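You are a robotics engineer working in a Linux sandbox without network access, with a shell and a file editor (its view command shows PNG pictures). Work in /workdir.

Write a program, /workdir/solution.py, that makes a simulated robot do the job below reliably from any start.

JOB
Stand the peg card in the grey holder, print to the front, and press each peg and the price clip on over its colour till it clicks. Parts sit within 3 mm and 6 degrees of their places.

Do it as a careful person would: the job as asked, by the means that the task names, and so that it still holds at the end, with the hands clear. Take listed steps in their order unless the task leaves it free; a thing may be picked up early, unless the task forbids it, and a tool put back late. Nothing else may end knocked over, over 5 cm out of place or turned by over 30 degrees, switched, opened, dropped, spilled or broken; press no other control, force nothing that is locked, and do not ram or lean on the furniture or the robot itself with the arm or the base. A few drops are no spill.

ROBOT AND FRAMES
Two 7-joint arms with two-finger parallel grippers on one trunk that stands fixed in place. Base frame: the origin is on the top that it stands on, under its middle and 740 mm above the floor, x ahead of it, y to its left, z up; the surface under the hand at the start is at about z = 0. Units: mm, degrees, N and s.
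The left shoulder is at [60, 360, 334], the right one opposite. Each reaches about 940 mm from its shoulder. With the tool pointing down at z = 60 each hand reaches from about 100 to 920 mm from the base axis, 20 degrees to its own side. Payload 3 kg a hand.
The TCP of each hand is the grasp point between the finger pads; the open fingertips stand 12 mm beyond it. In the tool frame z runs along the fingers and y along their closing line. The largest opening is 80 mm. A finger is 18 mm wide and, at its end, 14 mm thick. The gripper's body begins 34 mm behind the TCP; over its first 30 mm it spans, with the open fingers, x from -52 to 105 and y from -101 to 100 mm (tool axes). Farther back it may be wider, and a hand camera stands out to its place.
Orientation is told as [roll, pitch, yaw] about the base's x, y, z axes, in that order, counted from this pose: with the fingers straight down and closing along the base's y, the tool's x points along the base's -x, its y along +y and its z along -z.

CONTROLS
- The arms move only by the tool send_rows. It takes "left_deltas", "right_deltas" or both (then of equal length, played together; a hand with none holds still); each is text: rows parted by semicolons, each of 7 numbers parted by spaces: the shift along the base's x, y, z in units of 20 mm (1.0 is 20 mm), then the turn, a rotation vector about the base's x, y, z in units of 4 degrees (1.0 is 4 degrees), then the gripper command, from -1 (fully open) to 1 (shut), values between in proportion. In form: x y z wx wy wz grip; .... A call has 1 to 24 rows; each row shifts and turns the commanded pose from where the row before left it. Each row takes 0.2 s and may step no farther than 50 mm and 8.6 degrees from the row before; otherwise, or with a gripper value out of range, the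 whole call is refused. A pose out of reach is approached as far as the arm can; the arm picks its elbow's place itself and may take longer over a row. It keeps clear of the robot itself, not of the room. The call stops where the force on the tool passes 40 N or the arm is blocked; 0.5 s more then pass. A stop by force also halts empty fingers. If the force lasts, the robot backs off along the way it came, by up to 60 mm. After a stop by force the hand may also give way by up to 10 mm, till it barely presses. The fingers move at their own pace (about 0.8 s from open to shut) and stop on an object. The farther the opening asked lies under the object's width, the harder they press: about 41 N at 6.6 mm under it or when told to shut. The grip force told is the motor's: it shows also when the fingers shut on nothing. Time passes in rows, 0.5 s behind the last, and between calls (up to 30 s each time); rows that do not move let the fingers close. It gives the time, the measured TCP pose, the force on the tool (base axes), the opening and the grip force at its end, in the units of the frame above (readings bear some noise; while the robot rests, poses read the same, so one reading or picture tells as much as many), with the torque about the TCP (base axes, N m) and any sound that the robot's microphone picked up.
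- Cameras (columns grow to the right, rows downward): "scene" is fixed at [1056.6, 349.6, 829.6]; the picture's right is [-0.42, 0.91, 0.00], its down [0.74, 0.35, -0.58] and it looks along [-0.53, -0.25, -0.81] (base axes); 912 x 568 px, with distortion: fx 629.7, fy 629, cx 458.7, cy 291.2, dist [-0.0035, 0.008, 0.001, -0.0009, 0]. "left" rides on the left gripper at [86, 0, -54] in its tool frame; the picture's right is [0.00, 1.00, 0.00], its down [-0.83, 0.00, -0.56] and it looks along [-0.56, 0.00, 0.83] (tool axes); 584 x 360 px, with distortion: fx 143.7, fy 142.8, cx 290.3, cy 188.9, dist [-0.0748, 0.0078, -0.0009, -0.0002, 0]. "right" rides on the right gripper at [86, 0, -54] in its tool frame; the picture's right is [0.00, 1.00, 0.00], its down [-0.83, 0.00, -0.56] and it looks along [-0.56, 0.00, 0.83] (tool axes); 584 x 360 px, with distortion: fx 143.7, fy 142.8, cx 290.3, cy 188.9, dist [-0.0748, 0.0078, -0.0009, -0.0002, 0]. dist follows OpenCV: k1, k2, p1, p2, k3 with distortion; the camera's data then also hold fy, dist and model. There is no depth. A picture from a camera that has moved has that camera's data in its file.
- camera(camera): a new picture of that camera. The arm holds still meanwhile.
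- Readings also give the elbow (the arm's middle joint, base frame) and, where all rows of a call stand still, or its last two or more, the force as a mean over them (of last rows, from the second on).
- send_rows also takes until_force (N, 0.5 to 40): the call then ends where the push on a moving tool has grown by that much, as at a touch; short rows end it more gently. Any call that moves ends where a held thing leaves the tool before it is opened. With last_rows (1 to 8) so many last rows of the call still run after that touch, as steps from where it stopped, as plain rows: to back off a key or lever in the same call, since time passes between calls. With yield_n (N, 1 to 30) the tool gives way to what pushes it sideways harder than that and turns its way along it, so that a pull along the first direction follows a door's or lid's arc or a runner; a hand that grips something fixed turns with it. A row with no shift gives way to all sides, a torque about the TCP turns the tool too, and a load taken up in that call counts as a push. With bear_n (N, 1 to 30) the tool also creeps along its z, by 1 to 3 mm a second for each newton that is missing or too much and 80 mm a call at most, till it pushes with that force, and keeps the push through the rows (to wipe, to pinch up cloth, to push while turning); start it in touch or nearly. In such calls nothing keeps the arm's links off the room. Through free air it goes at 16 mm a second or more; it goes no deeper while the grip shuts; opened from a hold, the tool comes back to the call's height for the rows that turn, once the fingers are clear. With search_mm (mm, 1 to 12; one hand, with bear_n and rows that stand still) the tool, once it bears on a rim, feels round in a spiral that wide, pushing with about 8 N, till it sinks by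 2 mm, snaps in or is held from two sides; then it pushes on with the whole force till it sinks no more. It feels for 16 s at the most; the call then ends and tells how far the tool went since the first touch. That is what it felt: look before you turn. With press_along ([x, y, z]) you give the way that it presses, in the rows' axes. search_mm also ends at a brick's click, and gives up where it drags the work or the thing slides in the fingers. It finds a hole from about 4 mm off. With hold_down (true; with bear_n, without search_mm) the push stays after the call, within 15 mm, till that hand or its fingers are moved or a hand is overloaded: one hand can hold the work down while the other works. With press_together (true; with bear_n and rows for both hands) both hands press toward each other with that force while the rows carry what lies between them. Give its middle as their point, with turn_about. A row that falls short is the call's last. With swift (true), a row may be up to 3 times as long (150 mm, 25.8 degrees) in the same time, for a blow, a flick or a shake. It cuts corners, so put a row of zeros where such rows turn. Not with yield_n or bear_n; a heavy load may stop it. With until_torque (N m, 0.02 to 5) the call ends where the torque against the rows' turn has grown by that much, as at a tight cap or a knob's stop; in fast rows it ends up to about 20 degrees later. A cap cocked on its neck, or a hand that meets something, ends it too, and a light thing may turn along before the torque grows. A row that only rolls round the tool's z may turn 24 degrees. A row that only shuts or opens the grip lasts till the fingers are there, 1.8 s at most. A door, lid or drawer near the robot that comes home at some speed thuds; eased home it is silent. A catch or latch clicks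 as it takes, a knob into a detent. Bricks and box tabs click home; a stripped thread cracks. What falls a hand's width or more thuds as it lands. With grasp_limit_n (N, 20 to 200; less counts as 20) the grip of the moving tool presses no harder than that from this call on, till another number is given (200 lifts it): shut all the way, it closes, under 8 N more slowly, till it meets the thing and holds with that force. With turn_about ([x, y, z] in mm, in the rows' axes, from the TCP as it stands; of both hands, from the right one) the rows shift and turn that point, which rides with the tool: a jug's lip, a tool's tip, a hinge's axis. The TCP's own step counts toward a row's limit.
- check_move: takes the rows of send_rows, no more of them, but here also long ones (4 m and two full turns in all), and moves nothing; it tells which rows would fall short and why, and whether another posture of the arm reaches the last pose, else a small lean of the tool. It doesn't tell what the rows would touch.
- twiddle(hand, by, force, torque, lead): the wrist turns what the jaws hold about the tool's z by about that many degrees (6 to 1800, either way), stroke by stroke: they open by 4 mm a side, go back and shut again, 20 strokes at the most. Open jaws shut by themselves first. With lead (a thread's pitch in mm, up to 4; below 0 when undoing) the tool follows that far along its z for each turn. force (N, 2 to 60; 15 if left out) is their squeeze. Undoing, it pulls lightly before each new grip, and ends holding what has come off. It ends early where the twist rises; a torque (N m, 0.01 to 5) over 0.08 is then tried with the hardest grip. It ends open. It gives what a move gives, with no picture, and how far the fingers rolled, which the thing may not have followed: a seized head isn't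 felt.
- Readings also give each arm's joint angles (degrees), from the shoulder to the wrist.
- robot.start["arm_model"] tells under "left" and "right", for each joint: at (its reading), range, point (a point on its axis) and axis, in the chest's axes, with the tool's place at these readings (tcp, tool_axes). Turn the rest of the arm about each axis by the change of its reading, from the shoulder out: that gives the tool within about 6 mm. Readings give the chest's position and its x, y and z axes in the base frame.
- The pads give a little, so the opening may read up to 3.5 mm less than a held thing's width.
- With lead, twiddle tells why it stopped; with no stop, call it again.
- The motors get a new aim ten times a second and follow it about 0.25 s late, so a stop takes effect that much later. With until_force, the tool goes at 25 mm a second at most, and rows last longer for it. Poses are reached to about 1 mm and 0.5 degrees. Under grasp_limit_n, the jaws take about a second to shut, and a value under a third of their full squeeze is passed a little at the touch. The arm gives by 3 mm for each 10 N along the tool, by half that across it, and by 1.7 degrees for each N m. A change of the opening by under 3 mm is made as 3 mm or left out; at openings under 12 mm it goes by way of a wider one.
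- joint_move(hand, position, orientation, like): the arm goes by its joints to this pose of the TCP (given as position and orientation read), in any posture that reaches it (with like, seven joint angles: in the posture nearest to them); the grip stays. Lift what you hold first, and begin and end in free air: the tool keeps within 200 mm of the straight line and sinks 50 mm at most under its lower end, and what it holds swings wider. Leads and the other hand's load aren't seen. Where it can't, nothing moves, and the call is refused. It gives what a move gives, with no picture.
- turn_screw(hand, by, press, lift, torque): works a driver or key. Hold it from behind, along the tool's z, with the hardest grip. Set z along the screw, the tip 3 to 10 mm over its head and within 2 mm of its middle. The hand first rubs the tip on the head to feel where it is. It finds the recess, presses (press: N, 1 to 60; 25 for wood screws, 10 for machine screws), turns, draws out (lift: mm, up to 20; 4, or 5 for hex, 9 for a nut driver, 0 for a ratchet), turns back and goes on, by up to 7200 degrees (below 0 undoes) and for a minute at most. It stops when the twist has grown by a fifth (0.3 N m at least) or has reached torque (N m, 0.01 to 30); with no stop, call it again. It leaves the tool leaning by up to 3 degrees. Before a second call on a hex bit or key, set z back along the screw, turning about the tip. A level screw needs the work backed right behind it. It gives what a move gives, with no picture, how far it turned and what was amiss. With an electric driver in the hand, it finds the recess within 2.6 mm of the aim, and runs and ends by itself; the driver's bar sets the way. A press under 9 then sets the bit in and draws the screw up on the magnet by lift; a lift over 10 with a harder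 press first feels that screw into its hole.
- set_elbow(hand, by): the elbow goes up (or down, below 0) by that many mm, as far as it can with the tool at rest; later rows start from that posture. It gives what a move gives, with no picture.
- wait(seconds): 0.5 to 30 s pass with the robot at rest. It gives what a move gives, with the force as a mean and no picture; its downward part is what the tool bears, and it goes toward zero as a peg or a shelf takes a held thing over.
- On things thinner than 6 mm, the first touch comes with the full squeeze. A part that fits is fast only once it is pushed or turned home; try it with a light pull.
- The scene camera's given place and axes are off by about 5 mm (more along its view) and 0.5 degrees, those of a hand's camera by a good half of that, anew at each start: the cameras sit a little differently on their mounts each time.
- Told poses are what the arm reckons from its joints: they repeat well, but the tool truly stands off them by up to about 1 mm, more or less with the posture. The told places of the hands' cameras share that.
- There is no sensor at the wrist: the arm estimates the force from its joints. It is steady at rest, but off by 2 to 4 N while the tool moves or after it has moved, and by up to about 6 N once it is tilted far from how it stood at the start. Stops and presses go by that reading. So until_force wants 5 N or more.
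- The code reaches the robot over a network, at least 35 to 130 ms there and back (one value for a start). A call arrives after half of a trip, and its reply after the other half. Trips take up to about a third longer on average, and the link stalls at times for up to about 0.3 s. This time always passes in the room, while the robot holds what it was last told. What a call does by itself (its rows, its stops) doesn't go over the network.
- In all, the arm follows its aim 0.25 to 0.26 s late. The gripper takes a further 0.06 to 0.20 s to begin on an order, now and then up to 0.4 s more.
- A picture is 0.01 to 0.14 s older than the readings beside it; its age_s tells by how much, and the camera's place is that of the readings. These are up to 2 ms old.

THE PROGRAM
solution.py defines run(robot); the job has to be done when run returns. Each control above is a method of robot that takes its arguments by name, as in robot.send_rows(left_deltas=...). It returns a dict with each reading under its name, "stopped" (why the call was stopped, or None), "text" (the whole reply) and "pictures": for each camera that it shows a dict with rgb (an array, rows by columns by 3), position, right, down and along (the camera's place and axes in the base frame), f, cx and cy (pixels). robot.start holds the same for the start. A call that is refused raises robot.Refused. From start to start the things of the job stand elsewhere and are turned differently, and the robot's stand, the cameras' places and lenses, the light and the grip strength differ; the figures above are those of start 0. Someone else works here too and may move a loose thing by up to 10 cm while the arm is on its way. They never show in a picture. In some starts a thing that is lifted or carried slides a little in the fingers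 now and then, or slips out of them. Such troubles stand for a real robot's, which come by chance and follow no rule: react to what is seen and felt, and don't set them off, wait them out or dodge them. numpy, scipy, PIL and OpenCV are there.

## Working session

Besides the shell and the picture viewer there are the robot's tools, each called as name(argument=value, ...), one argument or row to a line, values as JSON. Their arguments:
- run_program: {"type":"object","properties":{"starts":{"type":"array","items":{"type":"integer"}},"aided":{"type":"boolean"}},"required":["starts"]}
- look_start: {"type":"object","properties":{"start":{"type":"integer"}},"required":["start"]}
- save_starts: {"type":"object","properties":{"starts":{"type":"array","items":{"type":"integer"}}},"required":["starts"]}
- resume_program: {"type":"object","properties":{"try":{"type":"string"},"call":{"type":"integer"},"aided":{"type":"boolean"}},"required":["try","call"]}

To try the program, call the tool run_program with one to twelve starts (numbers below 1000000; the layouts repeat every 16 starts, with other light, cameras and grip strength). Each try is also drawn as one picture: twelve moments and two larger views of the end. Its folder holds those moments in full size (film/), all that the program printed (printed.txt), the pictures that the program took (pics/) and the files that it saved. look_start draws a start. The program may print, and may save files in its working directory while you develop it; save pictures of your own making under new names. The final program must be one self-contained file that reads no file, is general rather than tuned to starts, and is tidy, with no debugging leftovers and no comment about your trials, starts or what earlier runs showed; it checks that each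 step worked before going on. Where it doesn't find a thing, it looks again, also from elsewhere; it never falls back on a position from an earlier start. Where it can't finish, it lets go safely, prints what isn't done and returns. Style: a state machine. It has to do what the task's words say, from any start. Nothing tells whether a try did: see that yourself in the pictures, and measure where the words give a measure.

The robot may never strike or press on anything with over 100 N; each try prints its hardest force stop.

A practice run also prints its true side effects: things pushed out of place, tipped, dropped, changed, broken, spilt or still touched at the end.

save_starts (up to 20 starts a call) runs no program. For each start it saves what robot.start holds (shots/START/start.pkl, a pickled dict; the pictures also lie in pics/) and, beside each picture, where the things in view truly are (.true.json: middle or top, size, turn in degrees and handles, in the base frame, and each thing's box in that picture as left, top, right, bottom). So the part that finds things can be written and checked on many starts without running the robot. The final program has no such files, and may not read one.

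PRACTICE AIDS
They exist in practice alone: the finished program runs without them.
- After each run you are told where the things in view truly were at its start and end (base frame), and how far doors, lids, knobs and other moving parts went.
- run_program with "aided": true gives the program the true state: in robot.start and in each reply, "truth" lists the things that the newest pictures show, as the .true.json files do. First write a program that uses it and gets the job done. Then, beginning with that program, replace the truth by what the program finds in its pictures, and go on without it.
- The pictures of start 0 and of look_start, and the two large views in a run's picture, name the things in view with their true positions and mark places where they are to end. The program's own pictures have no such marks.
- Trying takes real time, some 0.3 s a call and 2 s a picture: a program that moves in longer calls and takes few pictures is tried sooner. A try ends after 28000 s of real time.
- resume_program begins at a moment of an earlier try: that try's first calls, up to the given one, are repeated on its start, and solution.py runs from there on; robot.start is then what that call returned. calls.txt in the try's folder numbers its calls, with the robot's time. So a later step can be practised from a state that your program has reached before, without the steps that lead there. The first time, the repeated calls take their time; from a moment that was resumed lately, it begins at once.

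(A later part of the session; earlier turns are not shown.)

View /workdir/dev/m0.png

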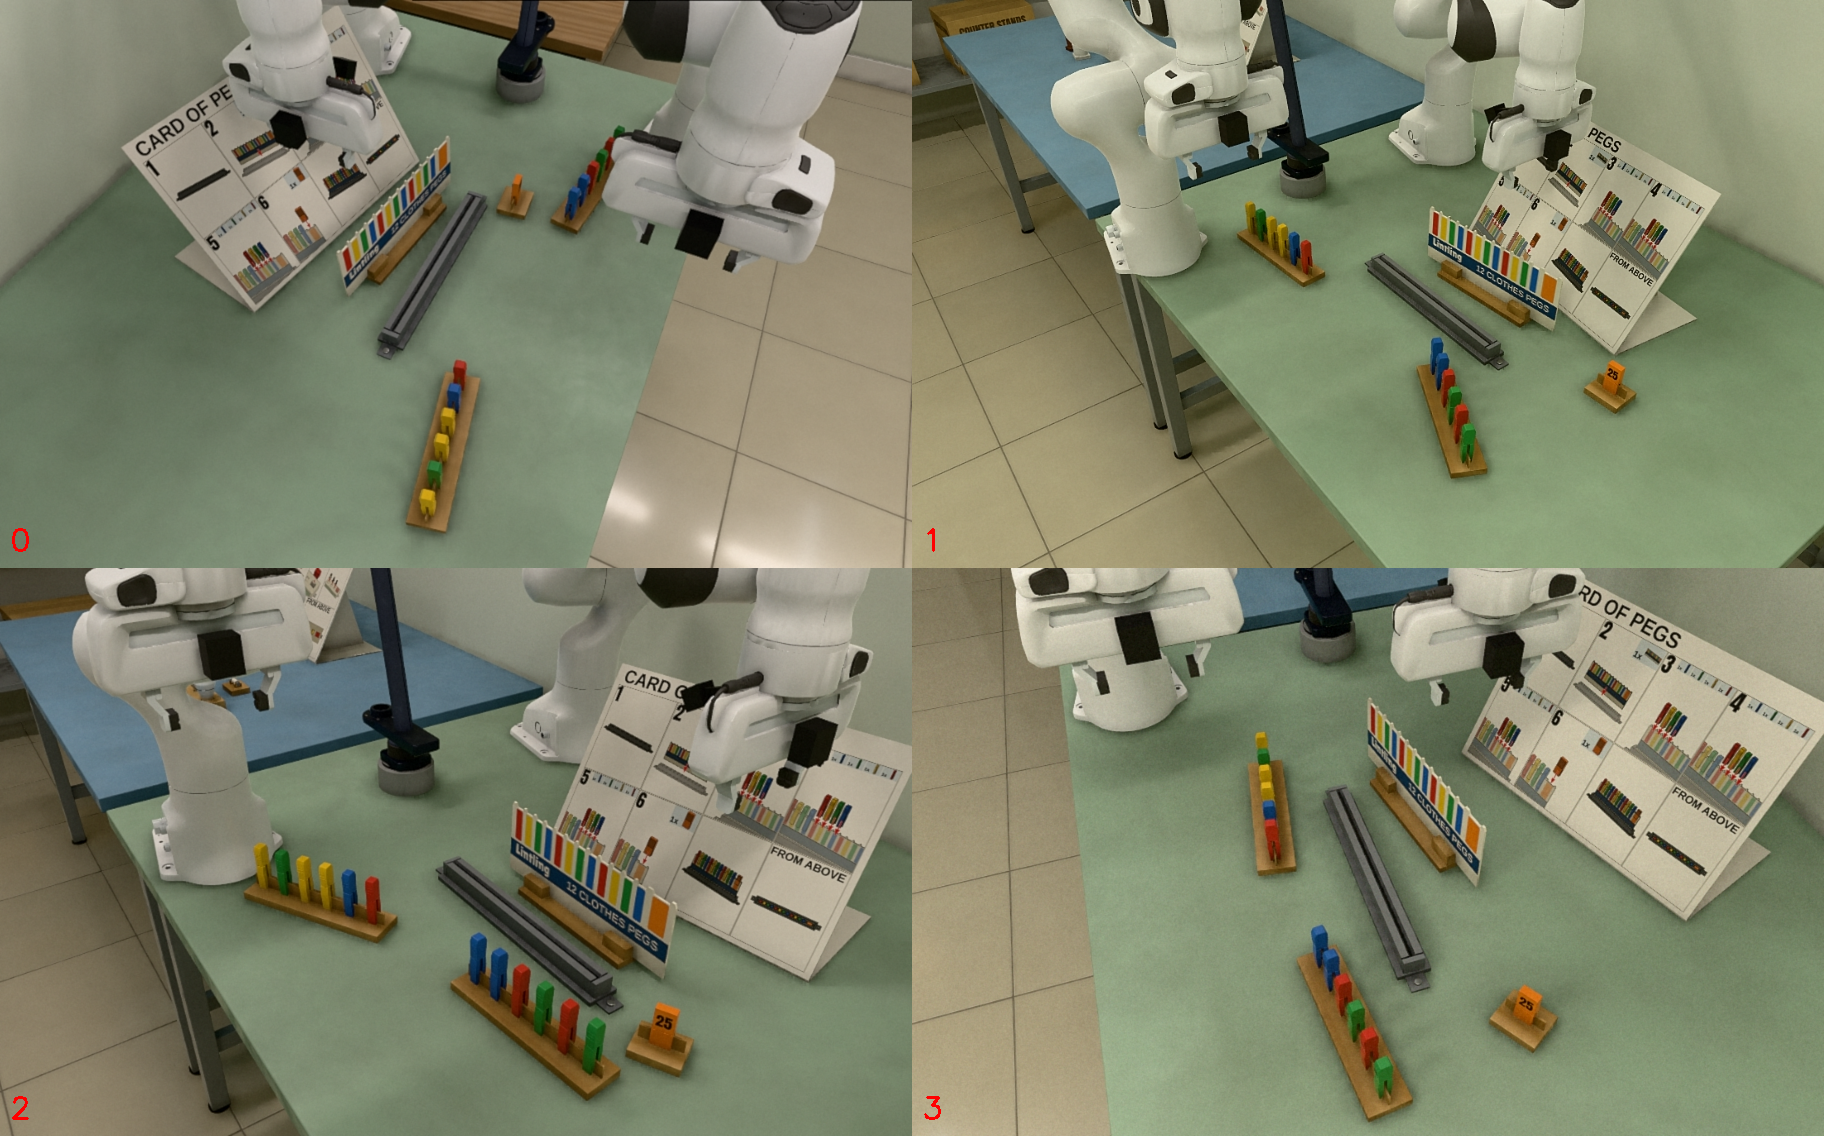

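View /workdir/dev/m1.png

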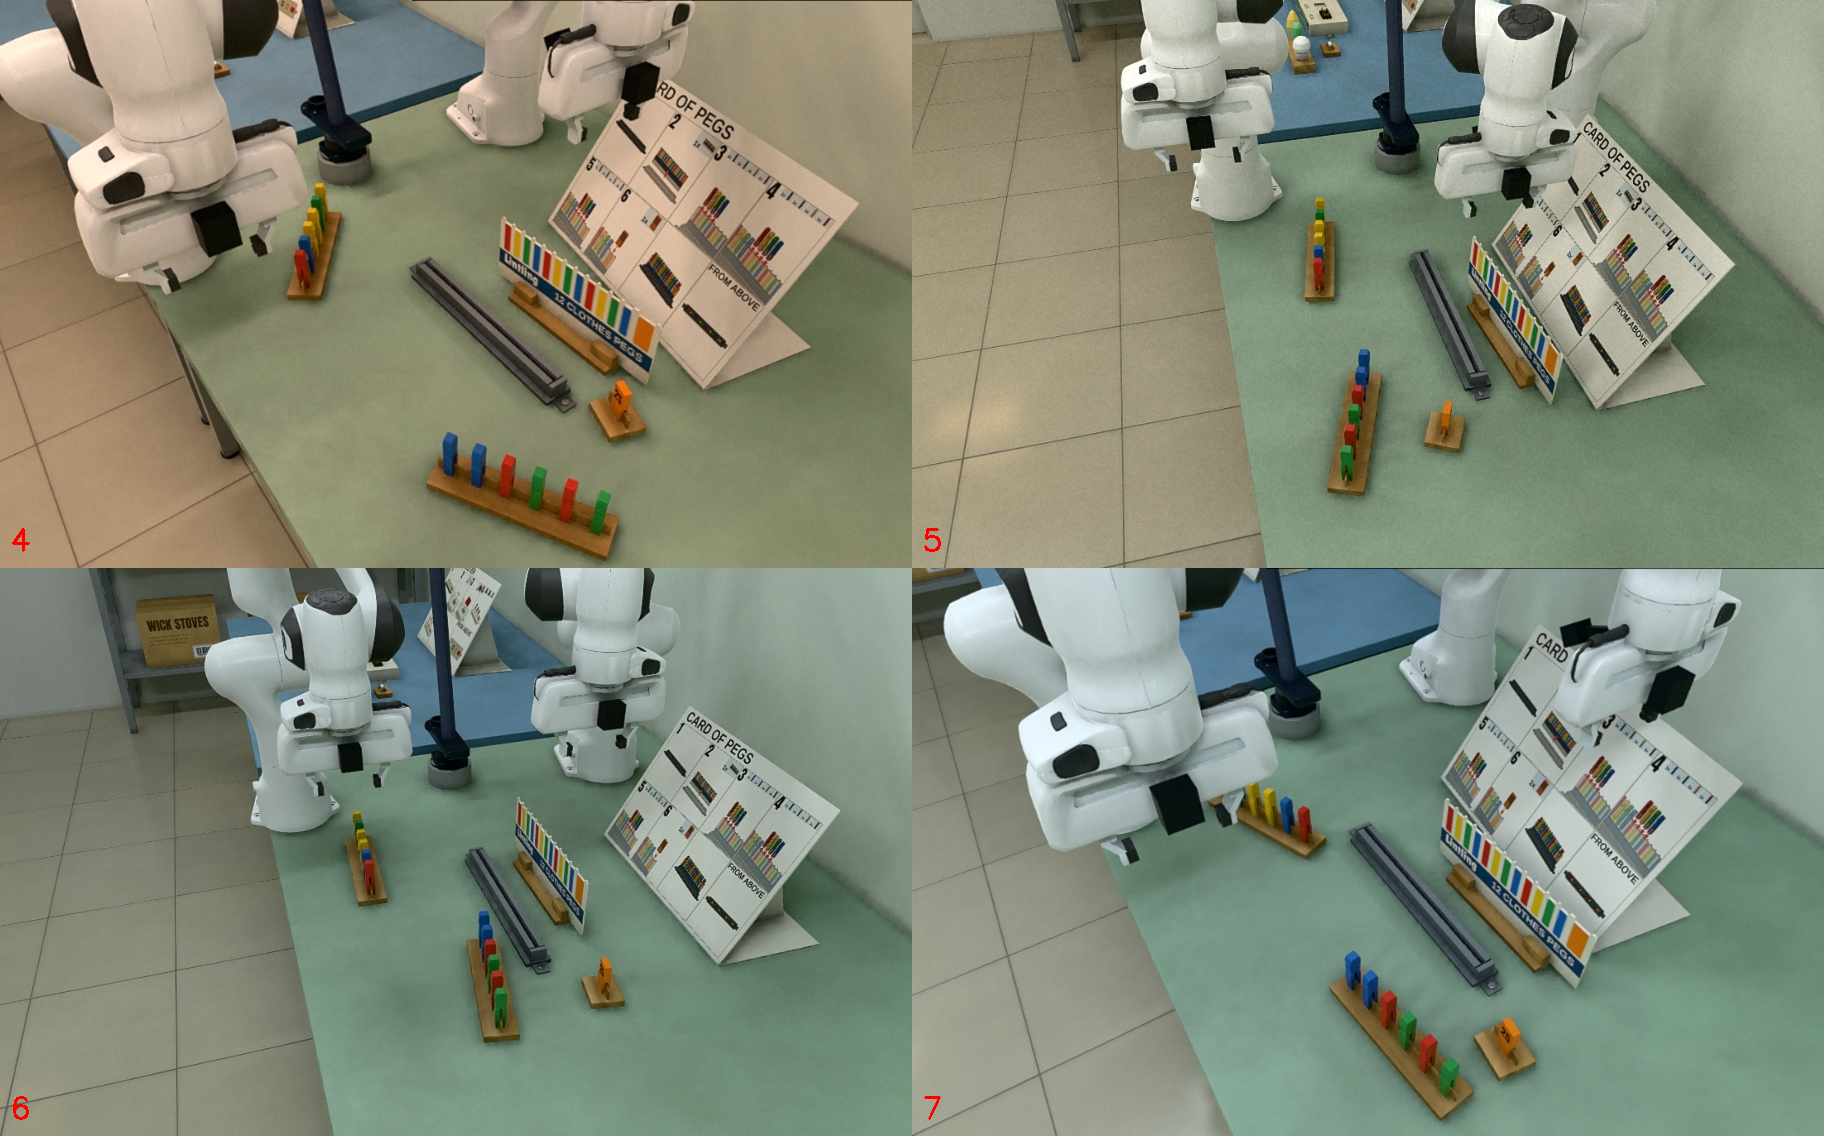

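View /workdir/dev/m2.png

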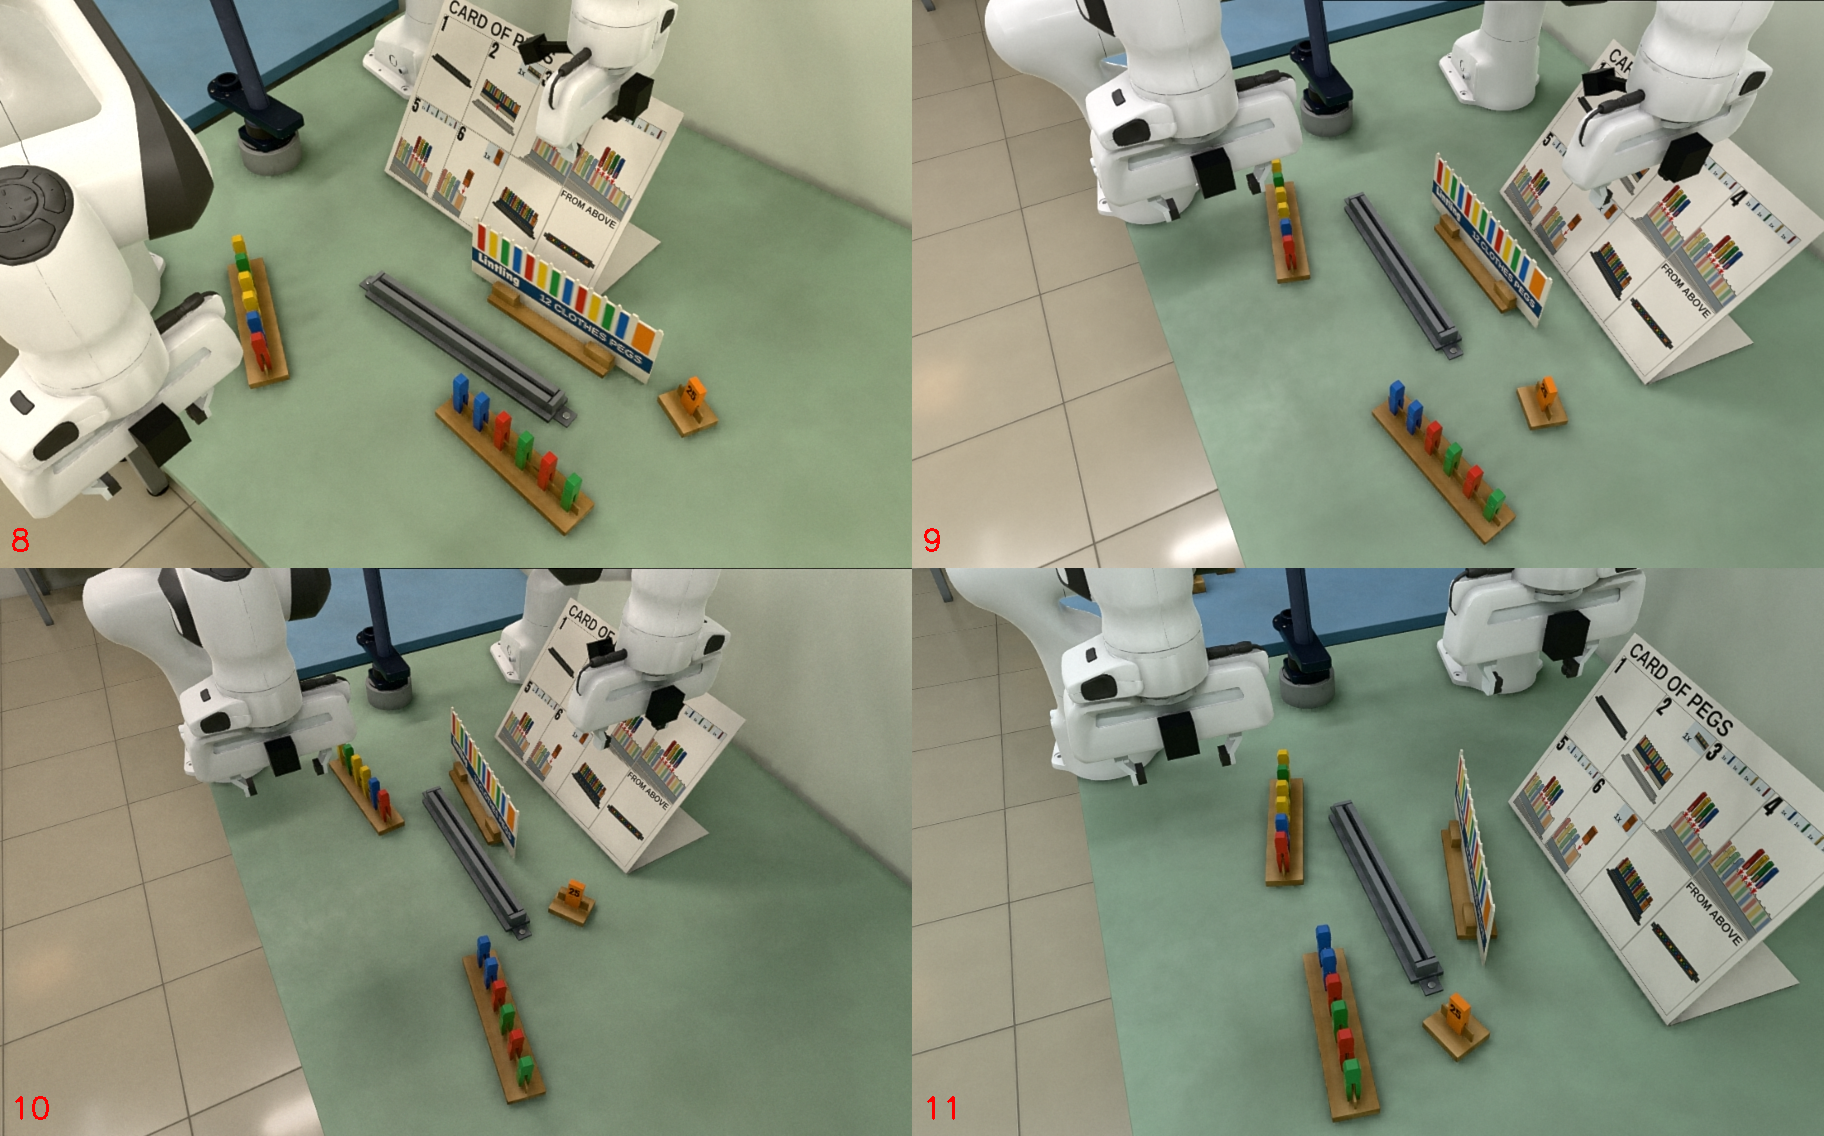

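View /workdir/dev/m3.png

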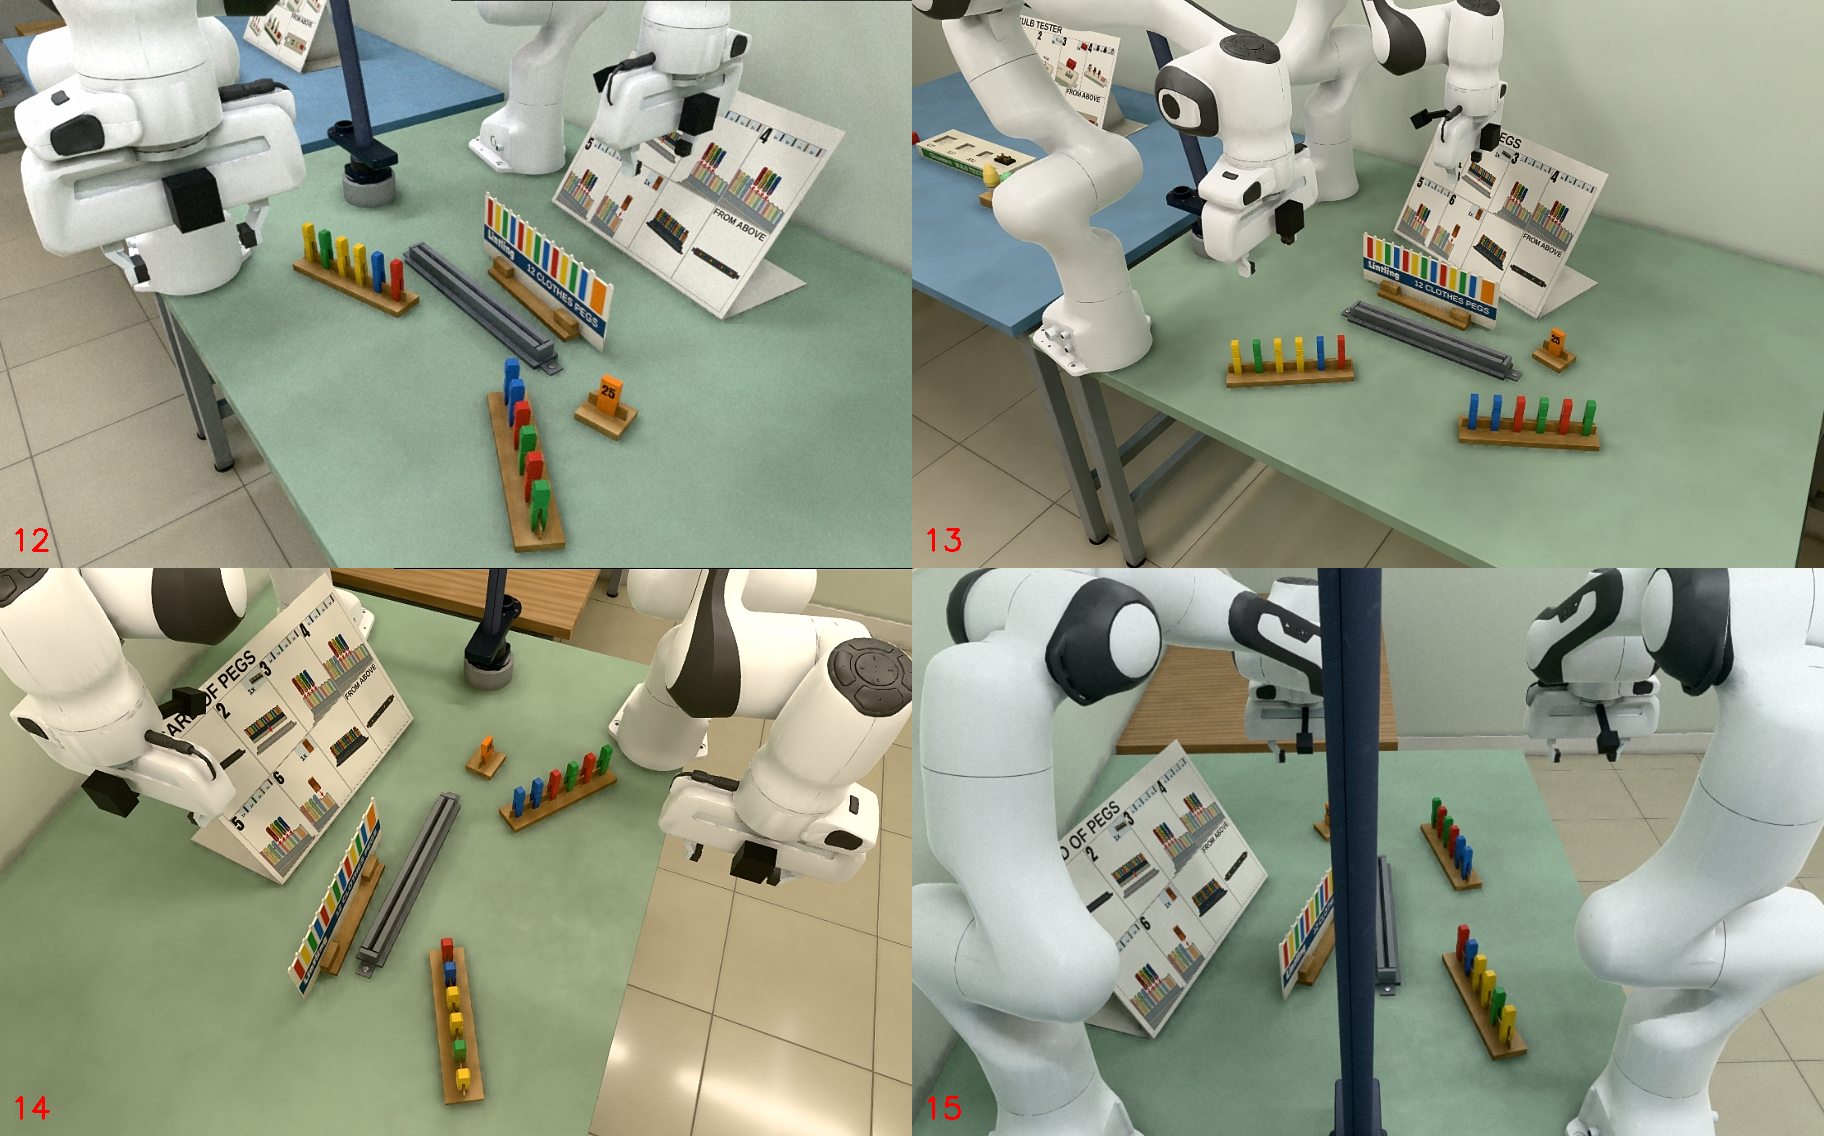

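```bash
cd /workdir; cat > dev/crop.py <<'E'
import cv2, sys
f,x0,y0,x1,y1,k=sys.argv[1],*map(int,sys.argv[2:7])
im=cv2.imread(f)[y0:y1,x0:x1]
cv2.imwrite(sys.argv[7] if len(sys.argv)>7 else 'dev/c.png',cv2.resize(im,None,fx=k,fy=k,interpolation=cv2.INTER_CUBIC))
E
python3 dev/crop.py shots/2/pics/000_scene.png 420 210 720 540 4 dev/c1.png; python3 dev/crop.py shots/11/pics/000_scene.png 590 60 912 460 3 dev/c2.png
python3 -c "
import json,pickle
for s in range(16):
    d=pickle.load(open(f'shots/{s}/start.pkl','rb'))
    T={}
    for c in ['scene','left','right']:
        t=json.load(open(f'shots/{s}/pics/000_{c}.true.json'))
        for x in t['things']: T[(x['name'],tuple(x['centre']))]=x
    print(s,d['left_position'],d['right_position'],d['pictures']['scene']['position'])
    pe=[x for x in T.values() if x['name'].endswith(' peg')]
    import numpy as np
    ys=sorted(set(x['yaw'] for x in pe))
    print('    rails',[(y,np.mean([x['centre'][:2] for x in pe if x['yaw']==y],0).round().tolist()) for y in ys], [(x['name'],x['centre'][:2],x['yaw']) for x in T.values() if not x['name'].endswith(' peg') and 'r' != x['name'][-4]])
"
```

```text
0 [570.8, 393.1, 313.4] [549.1, -98.3, 248.4] [1056.6  349.6  829.6]
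    rails [(-168.0, [773.0, 196.0]), (172.0, [221.0, 226.0])] [('peg card', [466.0, -31.0], 173.0), ('price clip', [312.0, 114.0], -174.0), ('leaflet', [474.0, -225.0], 169.0)]
1 [563.7, 93.8, 258.5] [380.4, -347.9, 342.0] [1293.4 -754.6  865.1]
    rails [(-26.0, [716.0, -193.0]), (5.0, [198.0, -180.0])] [('peg card', [526.0, 59.0], 5.0), ('price clip', [826.0, 39.0], 4.0), ('leaflet', [575.0, 236.0], -7.0)]
2 [677.7, 12.4, 280.6] [351.8, -416.5, 351.5] [1069.4 -624.1  631.1]
    rails [(5.0, [600.0, -202.0]), (28.0, [260.0, -298.0])] [('peg card', [482.0, -21.0], 0.0), ('price clip', [706.0, -105.0], 26.0), ('leaflet', [508.0, 187.0], 10.0)]
3 [551.0, 25.9, 286.9] [497.9, -317.4, 344.6] [1187.9 -313.5  795.4]
    rails [(-9.0, [392.0, -201.0]), (5.0, [756.0, -194.0])] [('peg card', [466.0, -2.0], 10.0), ('price clip', [812.0, -3.0], 32.0), ('leaflet', [517.0, 276.0], 20.0)]
4 [553.1, 85.7, 322.4] [497.4, -389.7, 299.2] [1066.6 -509.4  735.4]
    rails [(-37.0, [197.0, -167.0]), (29.0, [752.0, -193.0])] [('peg card', [569.0, 50.0], 2.0), ('price clip', [732.0, -13.0], -19.0), ('leaflet', [583.0, 253.0], -12.0)]
5 [539.2, 2.6, 266.7] [440.0, -410.7, 349.6] [1393.5 -411.4  940.6]
    rails [(-21.0, [696.0, -256.0]), (-12.0, [294.0, -230.0])] [('peg card', [577.0, 29.0], 6.0), ('price clip', [732.0, -129.0], -28.0), ('leaflet', [536.0, 201.0], 2.0)]
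6 [565.7, 62.7, 331.1] [457.6, -299.3, 267.1] [1517.4 -449.1  821.1]
    rails [(-11.0, [692.0, -142.0]), (-4.0, [312.0, -262.0])] [('peg card', [476.0, 40.0], 1.0), ('price clip', [754.0, 18.0], -10.0)]
7 [619.4, 125.9, 324.8] [533.9, -359.0, 331.6] [ 986.6 -423.5  735.5]
    rails [(6.0, [672.0, -198.0]), (22.0, [243.0, -162.0])] [('peg card', [587.0, 38.0], 1.0), ('price clip', [755.0, -95.0], -7.0), ('leaflet', [508.0, 210.0], -8.0)]
8 [555.1, 71.4, 296.2] [482.4, -498.1, 255.7] [ 892.7 -579.8  853.9]
    rails [(-32.0, [255.0, -250.0]), (-7.0, [657.0, -192.0])] [('peg card', [578.0, 8.0], -1.0), ('price clip', [788.0, 6.0], -28.0), ('leaflet', [391.0, 170.0], -5.0)]
9 [638.4, 103.9, 326.0] [458.7, -312.5, 322.3] [ 992.5 -381.7  811.1]
    rails [(-15.0, [243.0, -181.0]), (12.0, [715.0, -152.0])] [('peg card', [445.0, 74.0], 2.0), ('price clip', [704.0, 13.0], -15.0), ('leaflet', [536.0, 273.0], -4.0)]
10 [622.3, 118.4, 302.2] [467.0, -311.8, 264.9] [1095.  -373.5  790.3]
    rails [(-11.0, [790.0, -151.0]), (5.0, [272.0, -160.0])] [('peg card', [391.0, 23.0], -5.0), ('price clip', [667.0, 46.0], 34.0), ('leaflet', [434.0, 249.0], 4.0)]
11 [566.5, 89.1, 349.7] [485.1, -272.8, 270.2] [1138.4 -309.7  755.7]
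    rails [(-17.0, [343.0, -140.0]), (-9.0, [691.0, -176.0])] [('peg card', [531.0, 67.0], -18.0), ('price clip', [741.0, -49.0], 18.0), ('leaflet', [615.0, 289.0], -2.0)]
12 [586.4, 76.1, 282.2] [536.2, -449.0, 318.0] [1052.5 -554.1  621.9]
    rails [(-31.0, [676.0, -189.0]), (19.0, [248.0, -171.0])] [('peg card', [446.0, 35.0], -5.0), ('price clip', [679.0, -57.0], 15.0)]
13 [533.0, 100.4, 297.2] [450.7, -358.3, 340.7] [ 1026.8 -1047.6   919.1]
    rails [(27.0, [796.0, -171.0]), (36.0, [386.0, -252.0])] [('peg card', [496.0, 48.0], -4.0), ('price clip', [767.0, 30.0], -15.0), ('leaflet', [531.0, 279.0], -19.0)]
14 [480.7, 468.4, 264.6] [683.3, -145.9, 331.5] [956.4 305.6 877.8]
    rails [(-151.0, [698.0, 203.0]), (142.0, [254.0, 225.0])] [('peg card', [600.0, -18.0], -176.0), ('price clip', [229.0, 78.0], 171.0), ('leaflet', [373.0, -209.0], 173.0)]
15 [613.4, 69.6, 266.8] [549.0, -371.0, 294.0] [-544.2    2.2  855.9]
    rails [(12.0, [692.0, -189.0]), (13.0, [296.0, -192.0])] [('peg card', [443.0, 58.0], -20.0), ('price clip', [788.0, 43.0], 27.0)]
```

View /workdir/dev/c1.png

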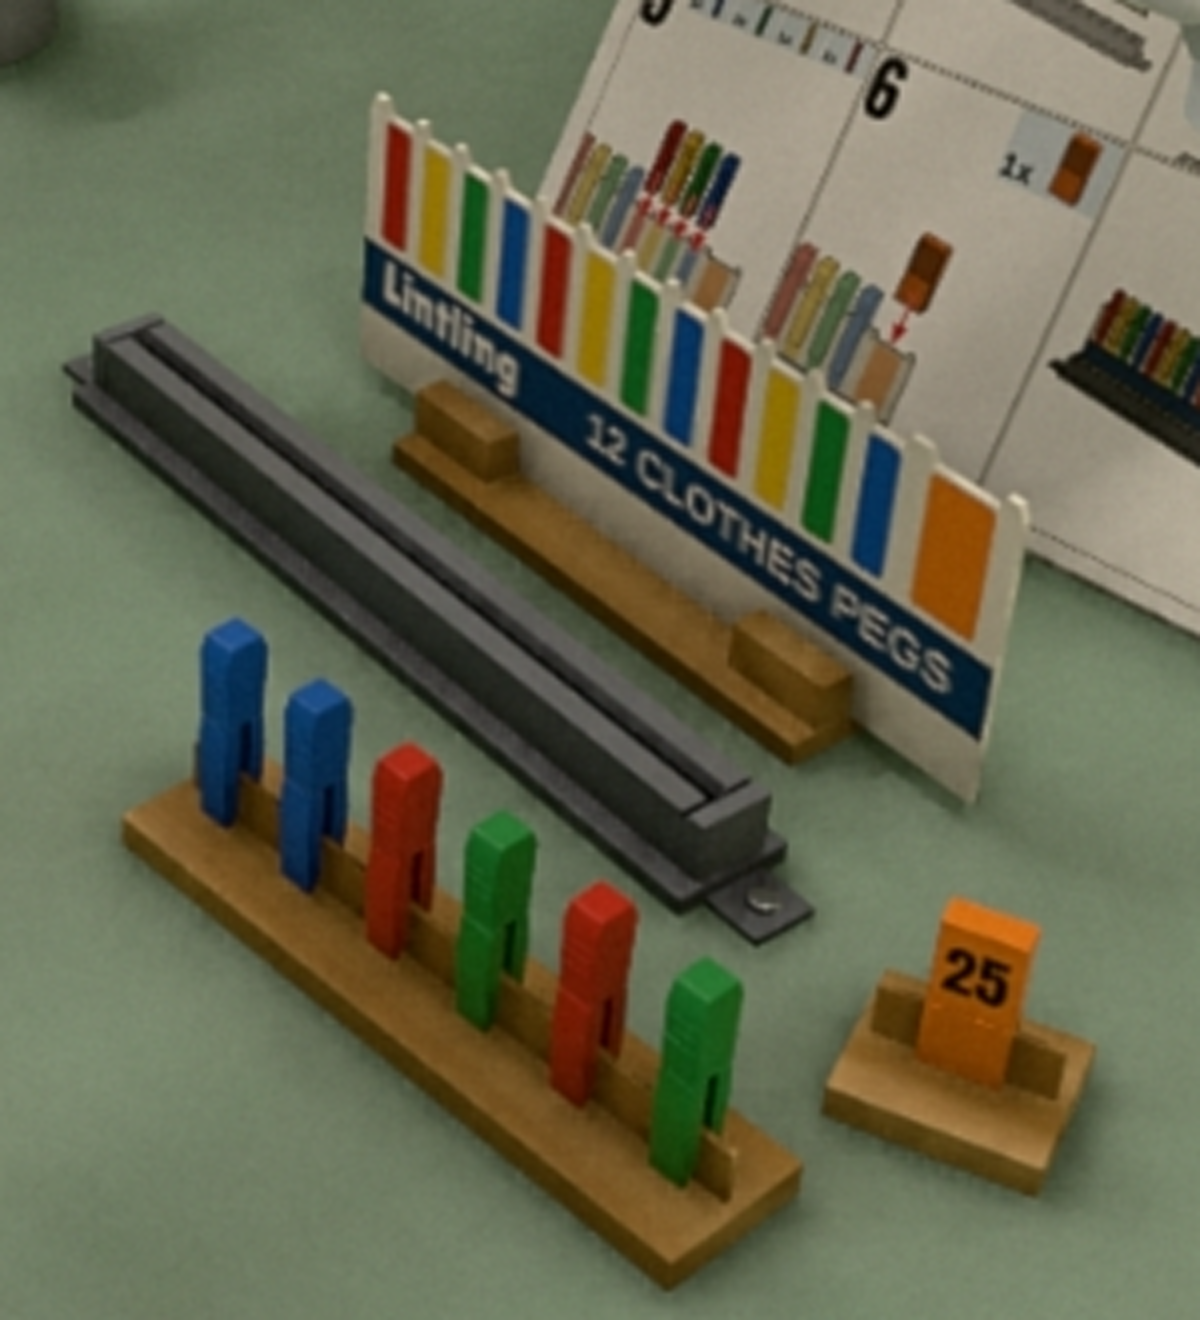

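View /workdir/dev/c2.png

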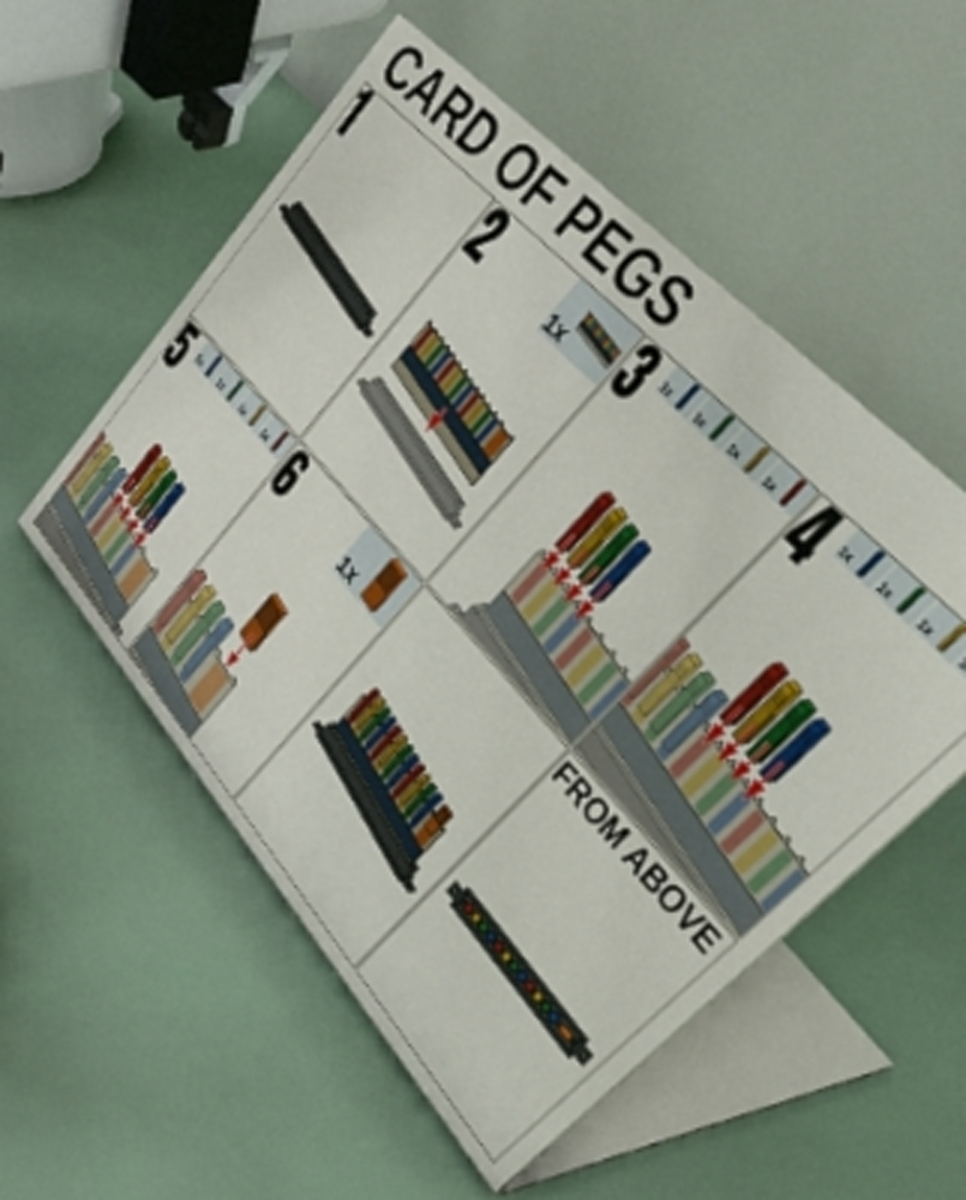

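```bash
cd /workdir; cat > dev/explib.py <<'E'
import numpy as np, pickle, time, os
from scipy.spatial.transform import Rotation as Rot
R0=np.diag([-1.,1,-1])
def tool_R(rpy): return Rot.from_euler('xyz',rpy,degrees=True).as_matrix()@R0
class X:
    def __init__(s,robot):
        s.r=robot; s.last=robot.start; s.grip={'left':-1,'right':-1}; s.log=[]; s.n=0
        for h in s.grip:
            if robot.start[h+'_gripper_force']>5: s.grip[h]=1
            else: s.grip[h]=float(np.clip(1-robot.start[h+'_gripper_width']/40,-1,1))
    def pose(s,h): return np.array(s.last[h+'_position']),tool_R(s.last[h+'_orientation'])
    def rows(s,h,p,rpy=None,step=40,ast=8,grip=None):
        p0,Ra=s.pose(h); Rb=Ra if rpy is None else tool_R(rpy)
        d=np.array(p)-p0; w=Rot.from_matrix(Rb@Ra.T).as_rotvec(degrees=True)
        n=int(max(1,np.ceil(np.linalg.norm(d)/step),np.ceil(np.linalg.norm(w)/ast)))
        if grip is not None: s.grip[h]=grip
        return [list(d/n/20)+list(w/n/4)+[s.grip[h]]]*n
    def txt(s,rows): return '; '.join(' '.join('%.4f'%v for v in r) for r in rows)
    def send(s,h,rows,tag='',**k):
        for i in range(0,len(rows),24):
            t=time.time()
            r=s.r.send_rows(**{h+'_deltas':s.txt(rows[i:i+24])},**k); s.last=r
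            s.show(h,tag,time.time()-t)
            if r['stopped']: break
        return r
    def show(s,h,tag='',dt=0):
        r=s.last
        ex={k:v for k,v in r.items() if not k.startswith(('left','right','chest')) and k not in('text','pictures','truth','time_s','stopped')}
        print(tag,'t=%.1f'%r['time_s'],h[0],r[h+'_position'],r[h+'_orientation'],'F',r[h+'_ft_force'],'T',r[h+'_wrist_torque'],'w',r[h+'_gripper_width'],r[h+'_gripper_force'],r['stopped'] or '',ex or '','(%.1fs)'%dt)
    def go(s,h,p,rpy=None,step=40,grip=None,tag='',ast=8,**k):
        return s.send(h,s.rows(h,p,rpy,step,ast,grip=grip),tag=tag or 'go%s'%np.round(p,1).tolist(),**k)
    def by(s,h,d,step=40,tag='',**k):
        return s.go(h,s.pose(h)[0]+d,None,step,tag=tag or 'by%s'%np.round(d,1).tolist(),**k)
    def setgrip(s,h,g,n=1,**k):
        s.grip[h]=g
        return s.send(h,[[0]*6+[g]]*n,tag='grip%.2f'%g,**k)
    def pic(s,c,name=''):
        t=time.time()
        r=s.r.camera(camera=c)
        p=dict(r['pictures'][c]); p['name']=name; p['cam']=c; p['truth']=r.get('truth')
        p['read']={k:v for k,v in s.last.items() if k.startswith(('left','right'))}
        s.log.append(p); s.lastpic=r
        return r
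    def save(s): pickle.dump(s.log,open('log.pkl','wb'))
def find(tr,name): return [t for t in tr if t['name']==name]
E
cat > dev/e1.py <<'E'
def run(robot):
    x=X(robot); h='right'
    print(os.getcwd(), [a for a in dir(robot) if not a.startswith('_')])
    tr=robot.start['truth']; print(str(tr)[:600])
    r=x.go(h,[480,-215,200],[0,0,-9])
    print(r['text']); print(r.keys(), list(r['pictures'].keys()))
    r=x.pic(h); print(r['text']); print(r.keys())
    r=robot.check_move(right_deltas='-15 0 -5 0 0 0 -1; -5 -5 0 0 0 0 -1; 0 0 0 0 0 45 -1; 60 0 0 0 0 0 -1'); print({k:v for k,v in r.items() if k!='truth'})
    r=robot.check_move(right_deltas='1 0 0 0 0 0 -1'); print({k:v for k,v in r.items() if k!='truth'})
    x.go('left',[400,330,450])
    x.pic('scene')
    x.go(h,[481,-215,110],[0,0,-9],grip=0); x.pic(h)
    x.go(h,[481,-215,68],[0,0,-9],step=10); x.pic(h)
    x.setgrip(h,1); x.pic(h)
    for i in range(4): x.by(h,[0,0,5],step=2.5)
    x.by(h,[0,0,60],step=10); x.pic(h); x.pic('scene')
    x.by(h,[0,0,-50],step=10)
    x.by(h,[0,0,-34],step=2,until_force=8); x.pic(h)
    x.setgrip(h,0)
    x.by(h,[0,0,120])
    x.pic('scene')
    x.go(h,[480,-150,200],[0,0,90],grip=-1); x.pic(h)
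    x.go(h,[480,-80,160],[0,0,90]); x.pic(h)
    x.go(h,[620,-80,160],[0,0,90]); x.pic(h)
    x.go(h,[340,-100,160],[0,0,90]); x.pic(h)
    x.go(h,[340,-110,160],[0,0,0]); x.pic(h)
    x.go(h,[600,-100,160],[0,0,0]); x.pic(h)
    x.save()
E
cat dev/explib.py dev/e1.py > solution.py
```

```text
(no output)
```

run_program(
  starts=[3],
  aided=true,
)

```text
start 3: the program ran to its end; ended at 39 s after 37 calls; force stops 0; side effects: none; picture: runs/002_start3/film.png
truly, at the start (base frame, mm): peg card middle [466.0, -2.0, 65.0], turned 10.0 degrees; red peg middle [481.0, -215.0, 46.0], turned -9.0 degrees; yellow peg middle [303.0, -187.0, 46.0], turned -9.0 degrees; green peg middle [774.0, -192.0, 46.0], turned 5.0 degrees; blue peg middle [702.0, -199.0, 46.0], turned 5.0 degrees; red peg middle [810.0, -189.0, 46.0], turned 5.0 degrees; yellow peg middle [410.0, -204.0, 46.0], turned -9.0 degrees; green peg middle [338.0, -192.0, 46.0], turned -9.0 degrees; blue peg middle [666.0, -202.0, 46.0], turned 5.0 degrees; red peg middle [738.0, -196.0, 46.0], turned 5.0 degrees; yellow peg middle [374.0, -198.0, 46.0], turned -9.0 degrees; green peg middle [846.0, -186.0, 46.0], turned 5.0 degrees; blue peg middle [445.0, -209.0, 46.0], turned -9.0 degrees; price clip middle [812.0, -3.0, 38.0], turned 32.0 degrees; card rest middle [466.0, -2.0, 14.0], turned 10.0 degrees; leaflet middle [517.0, 276.0, 133.0], turned 20.0 degrees
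truly, at the end (base frame, mm): peg card middle [466.0, -2.0, 65.0], turned 10.0 degrees; red peg middle [480.0, -215.0, 46.0], turned -9.0 degrees; yellow peg middle [303.0, -187.0, 46.0], turned -9.0 degrees; green peg middle [774.0, -192.0, 46.0], turned 5.0 degrees; blue peg middle [702.0, -199.0, 46.0], turned 5.0 degrees; red peg middle [810.0, -189.0, 46.0], turned 5.0 degrees; yellow peg middle [410.0, -204.0, 46.0], turned -9.0 degrees; green peg middle [338.0, -192.0, 46.0], turned -9.0 degrees; blue peg middle [666.0, -202.0, 46.0], turned 5.0 degrees; red peg middle [738.0, -196.0, 46.0], turned 5.0 degrees; yellow peg middle [374.0, -198.0, 46.0], turned -9.0 degrees; green peg middle [846.0, -186.0, 46.0], turned 5.0 degrees; blue peg middle [445.0, -209.0, 46.0], turned -9.0 degrees; price clip middle [812.0, -3.0, 38.0], turned 32.0 degrees; card rest middle [466.0, -2.0, 14.0], turned 10.0 degrees; peg rail middle [756.0, -194.0, 15.0], turned 5.0 degrees
] T [0.14, -0.04, -0.05] w 39.9 0.1   (0.8s)
go[481, -215, 68] t=8.2 r [480.8, -215.2, 66.7] [-0.1, 0.0, -9.0] F [0.4, 0.0, 1.2] T [0.18, -0.11, 0.01] w 39.9 0.0   (1.0s)
grip1.00 t=9.6 r [480.7, -215.2, 66.8] [0.0, 0.0, -9.0] F [0.4, -0.1, 1.3] T [0.17, -0.11, 0.01] w 16.8 27.1   (1.1s)
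by[0, 0, 5] t=10.8 r [480.7, -215.3, 72.3] [-0.1, 0.0, -9.0] F [1.2, 0.9, -3.1] T [-0.02, 0.18, -0.18] w 16.8 27.3   (1.1s)
by[0, 0, 5] t=11.8 r [480.7, -215.2, 77.5] [0.0, 0.0, -9.0] F [1.3, 1.1, -3.0] T [-0.03, 0.16, -0.24] w 16.8 27.5   (1.2s)
by[0, 0, 5] t=12.8 r [480.7, -214.9, 82.4] [0.0, 0.0, -9.0] F [1.6, 0.9, -2.3] T [0.08, 0.21, -0.2] w 16.8 27.1   (0.9s)
by[0, 0, 5] t=13.9 r [480.5, -214.7, 87.3] [0.0, 0.0, -9.0] F [-0.7, 0.0, -3.3] T [0.16, -0.14, -0.23] w 16.8 26.9   (0.9s)
by[0, 0, 60] t=15.9 r [480.3, -215.3, 147.1] [0.0, 0.0, -9.0] F [0.6, 0.9, -1.4] T [0.2, -0.1, -0.32] w 16.8 27.4   (1.8s)
by[0, 0, -50] t=18.0 r [480.2, -214.8, 97.4] [0.0, 0.0, -9.0] F [1.0, 0.4, 0.8] T [0.13, -0.22, -0.1] w 16.8 26.7   (1.7s)
by[0, 0, -34] t=22.1 r [480.2, -215.0, 66.8] [0.0, 0.0, -9.0] F [0.9, 1.0, 0.7] T [-0.04, 0.01, -0.18] w 16.8 26.9 stopped in row 17 (right hand): the force on the tool changed by as much as was asked; the commanded pose now lies on the row's line, as far along as the tool got {'stopped in row 17 (right hand)': "the force on the tool changed by as much as was asked; the commanded pose now lies on the row's line, as far along as the tool got"} (3.6s)
grip0.00 t=23.3 r [480.2, -215.1, 66.8] [0.0, 0.0, -9.0] F [0.9, 0.9, 0.6] T [-0.02, 0.0, -0.18] w 39.9 0.1   (1.1s)
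by[0, 0, 120] t=24.7 r [480.1, -215.4, 187.5] [0.0, 0.0, -9.0] F [0.3, 0.2, -2.8] T [0.04, -0.02, -0.08] w 39.9 0.2   (1.0s)
go[480, -150, 200] t=28.1 r [480.6, -150.2, 199.8] [0.0, 0.3, 90.1] F [-0.7, -1.0, -1.8] T [0.31, -0.15, -0.28] w 79.8 0.1   (2.0s)
go[480, -80, 160] t=29.5 r [480.0, -79.7, 159.4] [0.0, -0.1, 89.8] F [0.3, -2.3, 0.6] T [0.4, -0.12, -0.19] w 79.8 0.1   (1.0s)
go[620, -80, 160] t=31.1 r [620.3, -79.9, 160.1] [0.4, -0.1, 90.4] F [0.0, 0.3, -0.9] T [0.11, -0.05, -0.17] w 79.8 0.1   (0.9s)
go[340, -100, 160] t=33.6 r [340.1, -100.7, 160.3] [-0.2, -0.2, 89.8] F [2.9, 0.2, -2.1] T [0.03, 0.28, -0.34] w 79.8 0.2   (1.5s)
go[340, -110, 160] t=36.8 r [340.4, -109.7, 160.4] [0.2, 0.0, -0.1] F [-0.5, 1.3, -0.6] T [0.01, 0.12, -0.09] w 79.8 0.0   (1.9s)
go[600, -100, 160] t=39.2 r [600.0, -100.1, 159.1] [-0.2, 0.0, 0.2] F [0.5, 0.0, 1.2] T [0.1, 0.02, -0.12] w 79.8 0.1   (1.4s)
```

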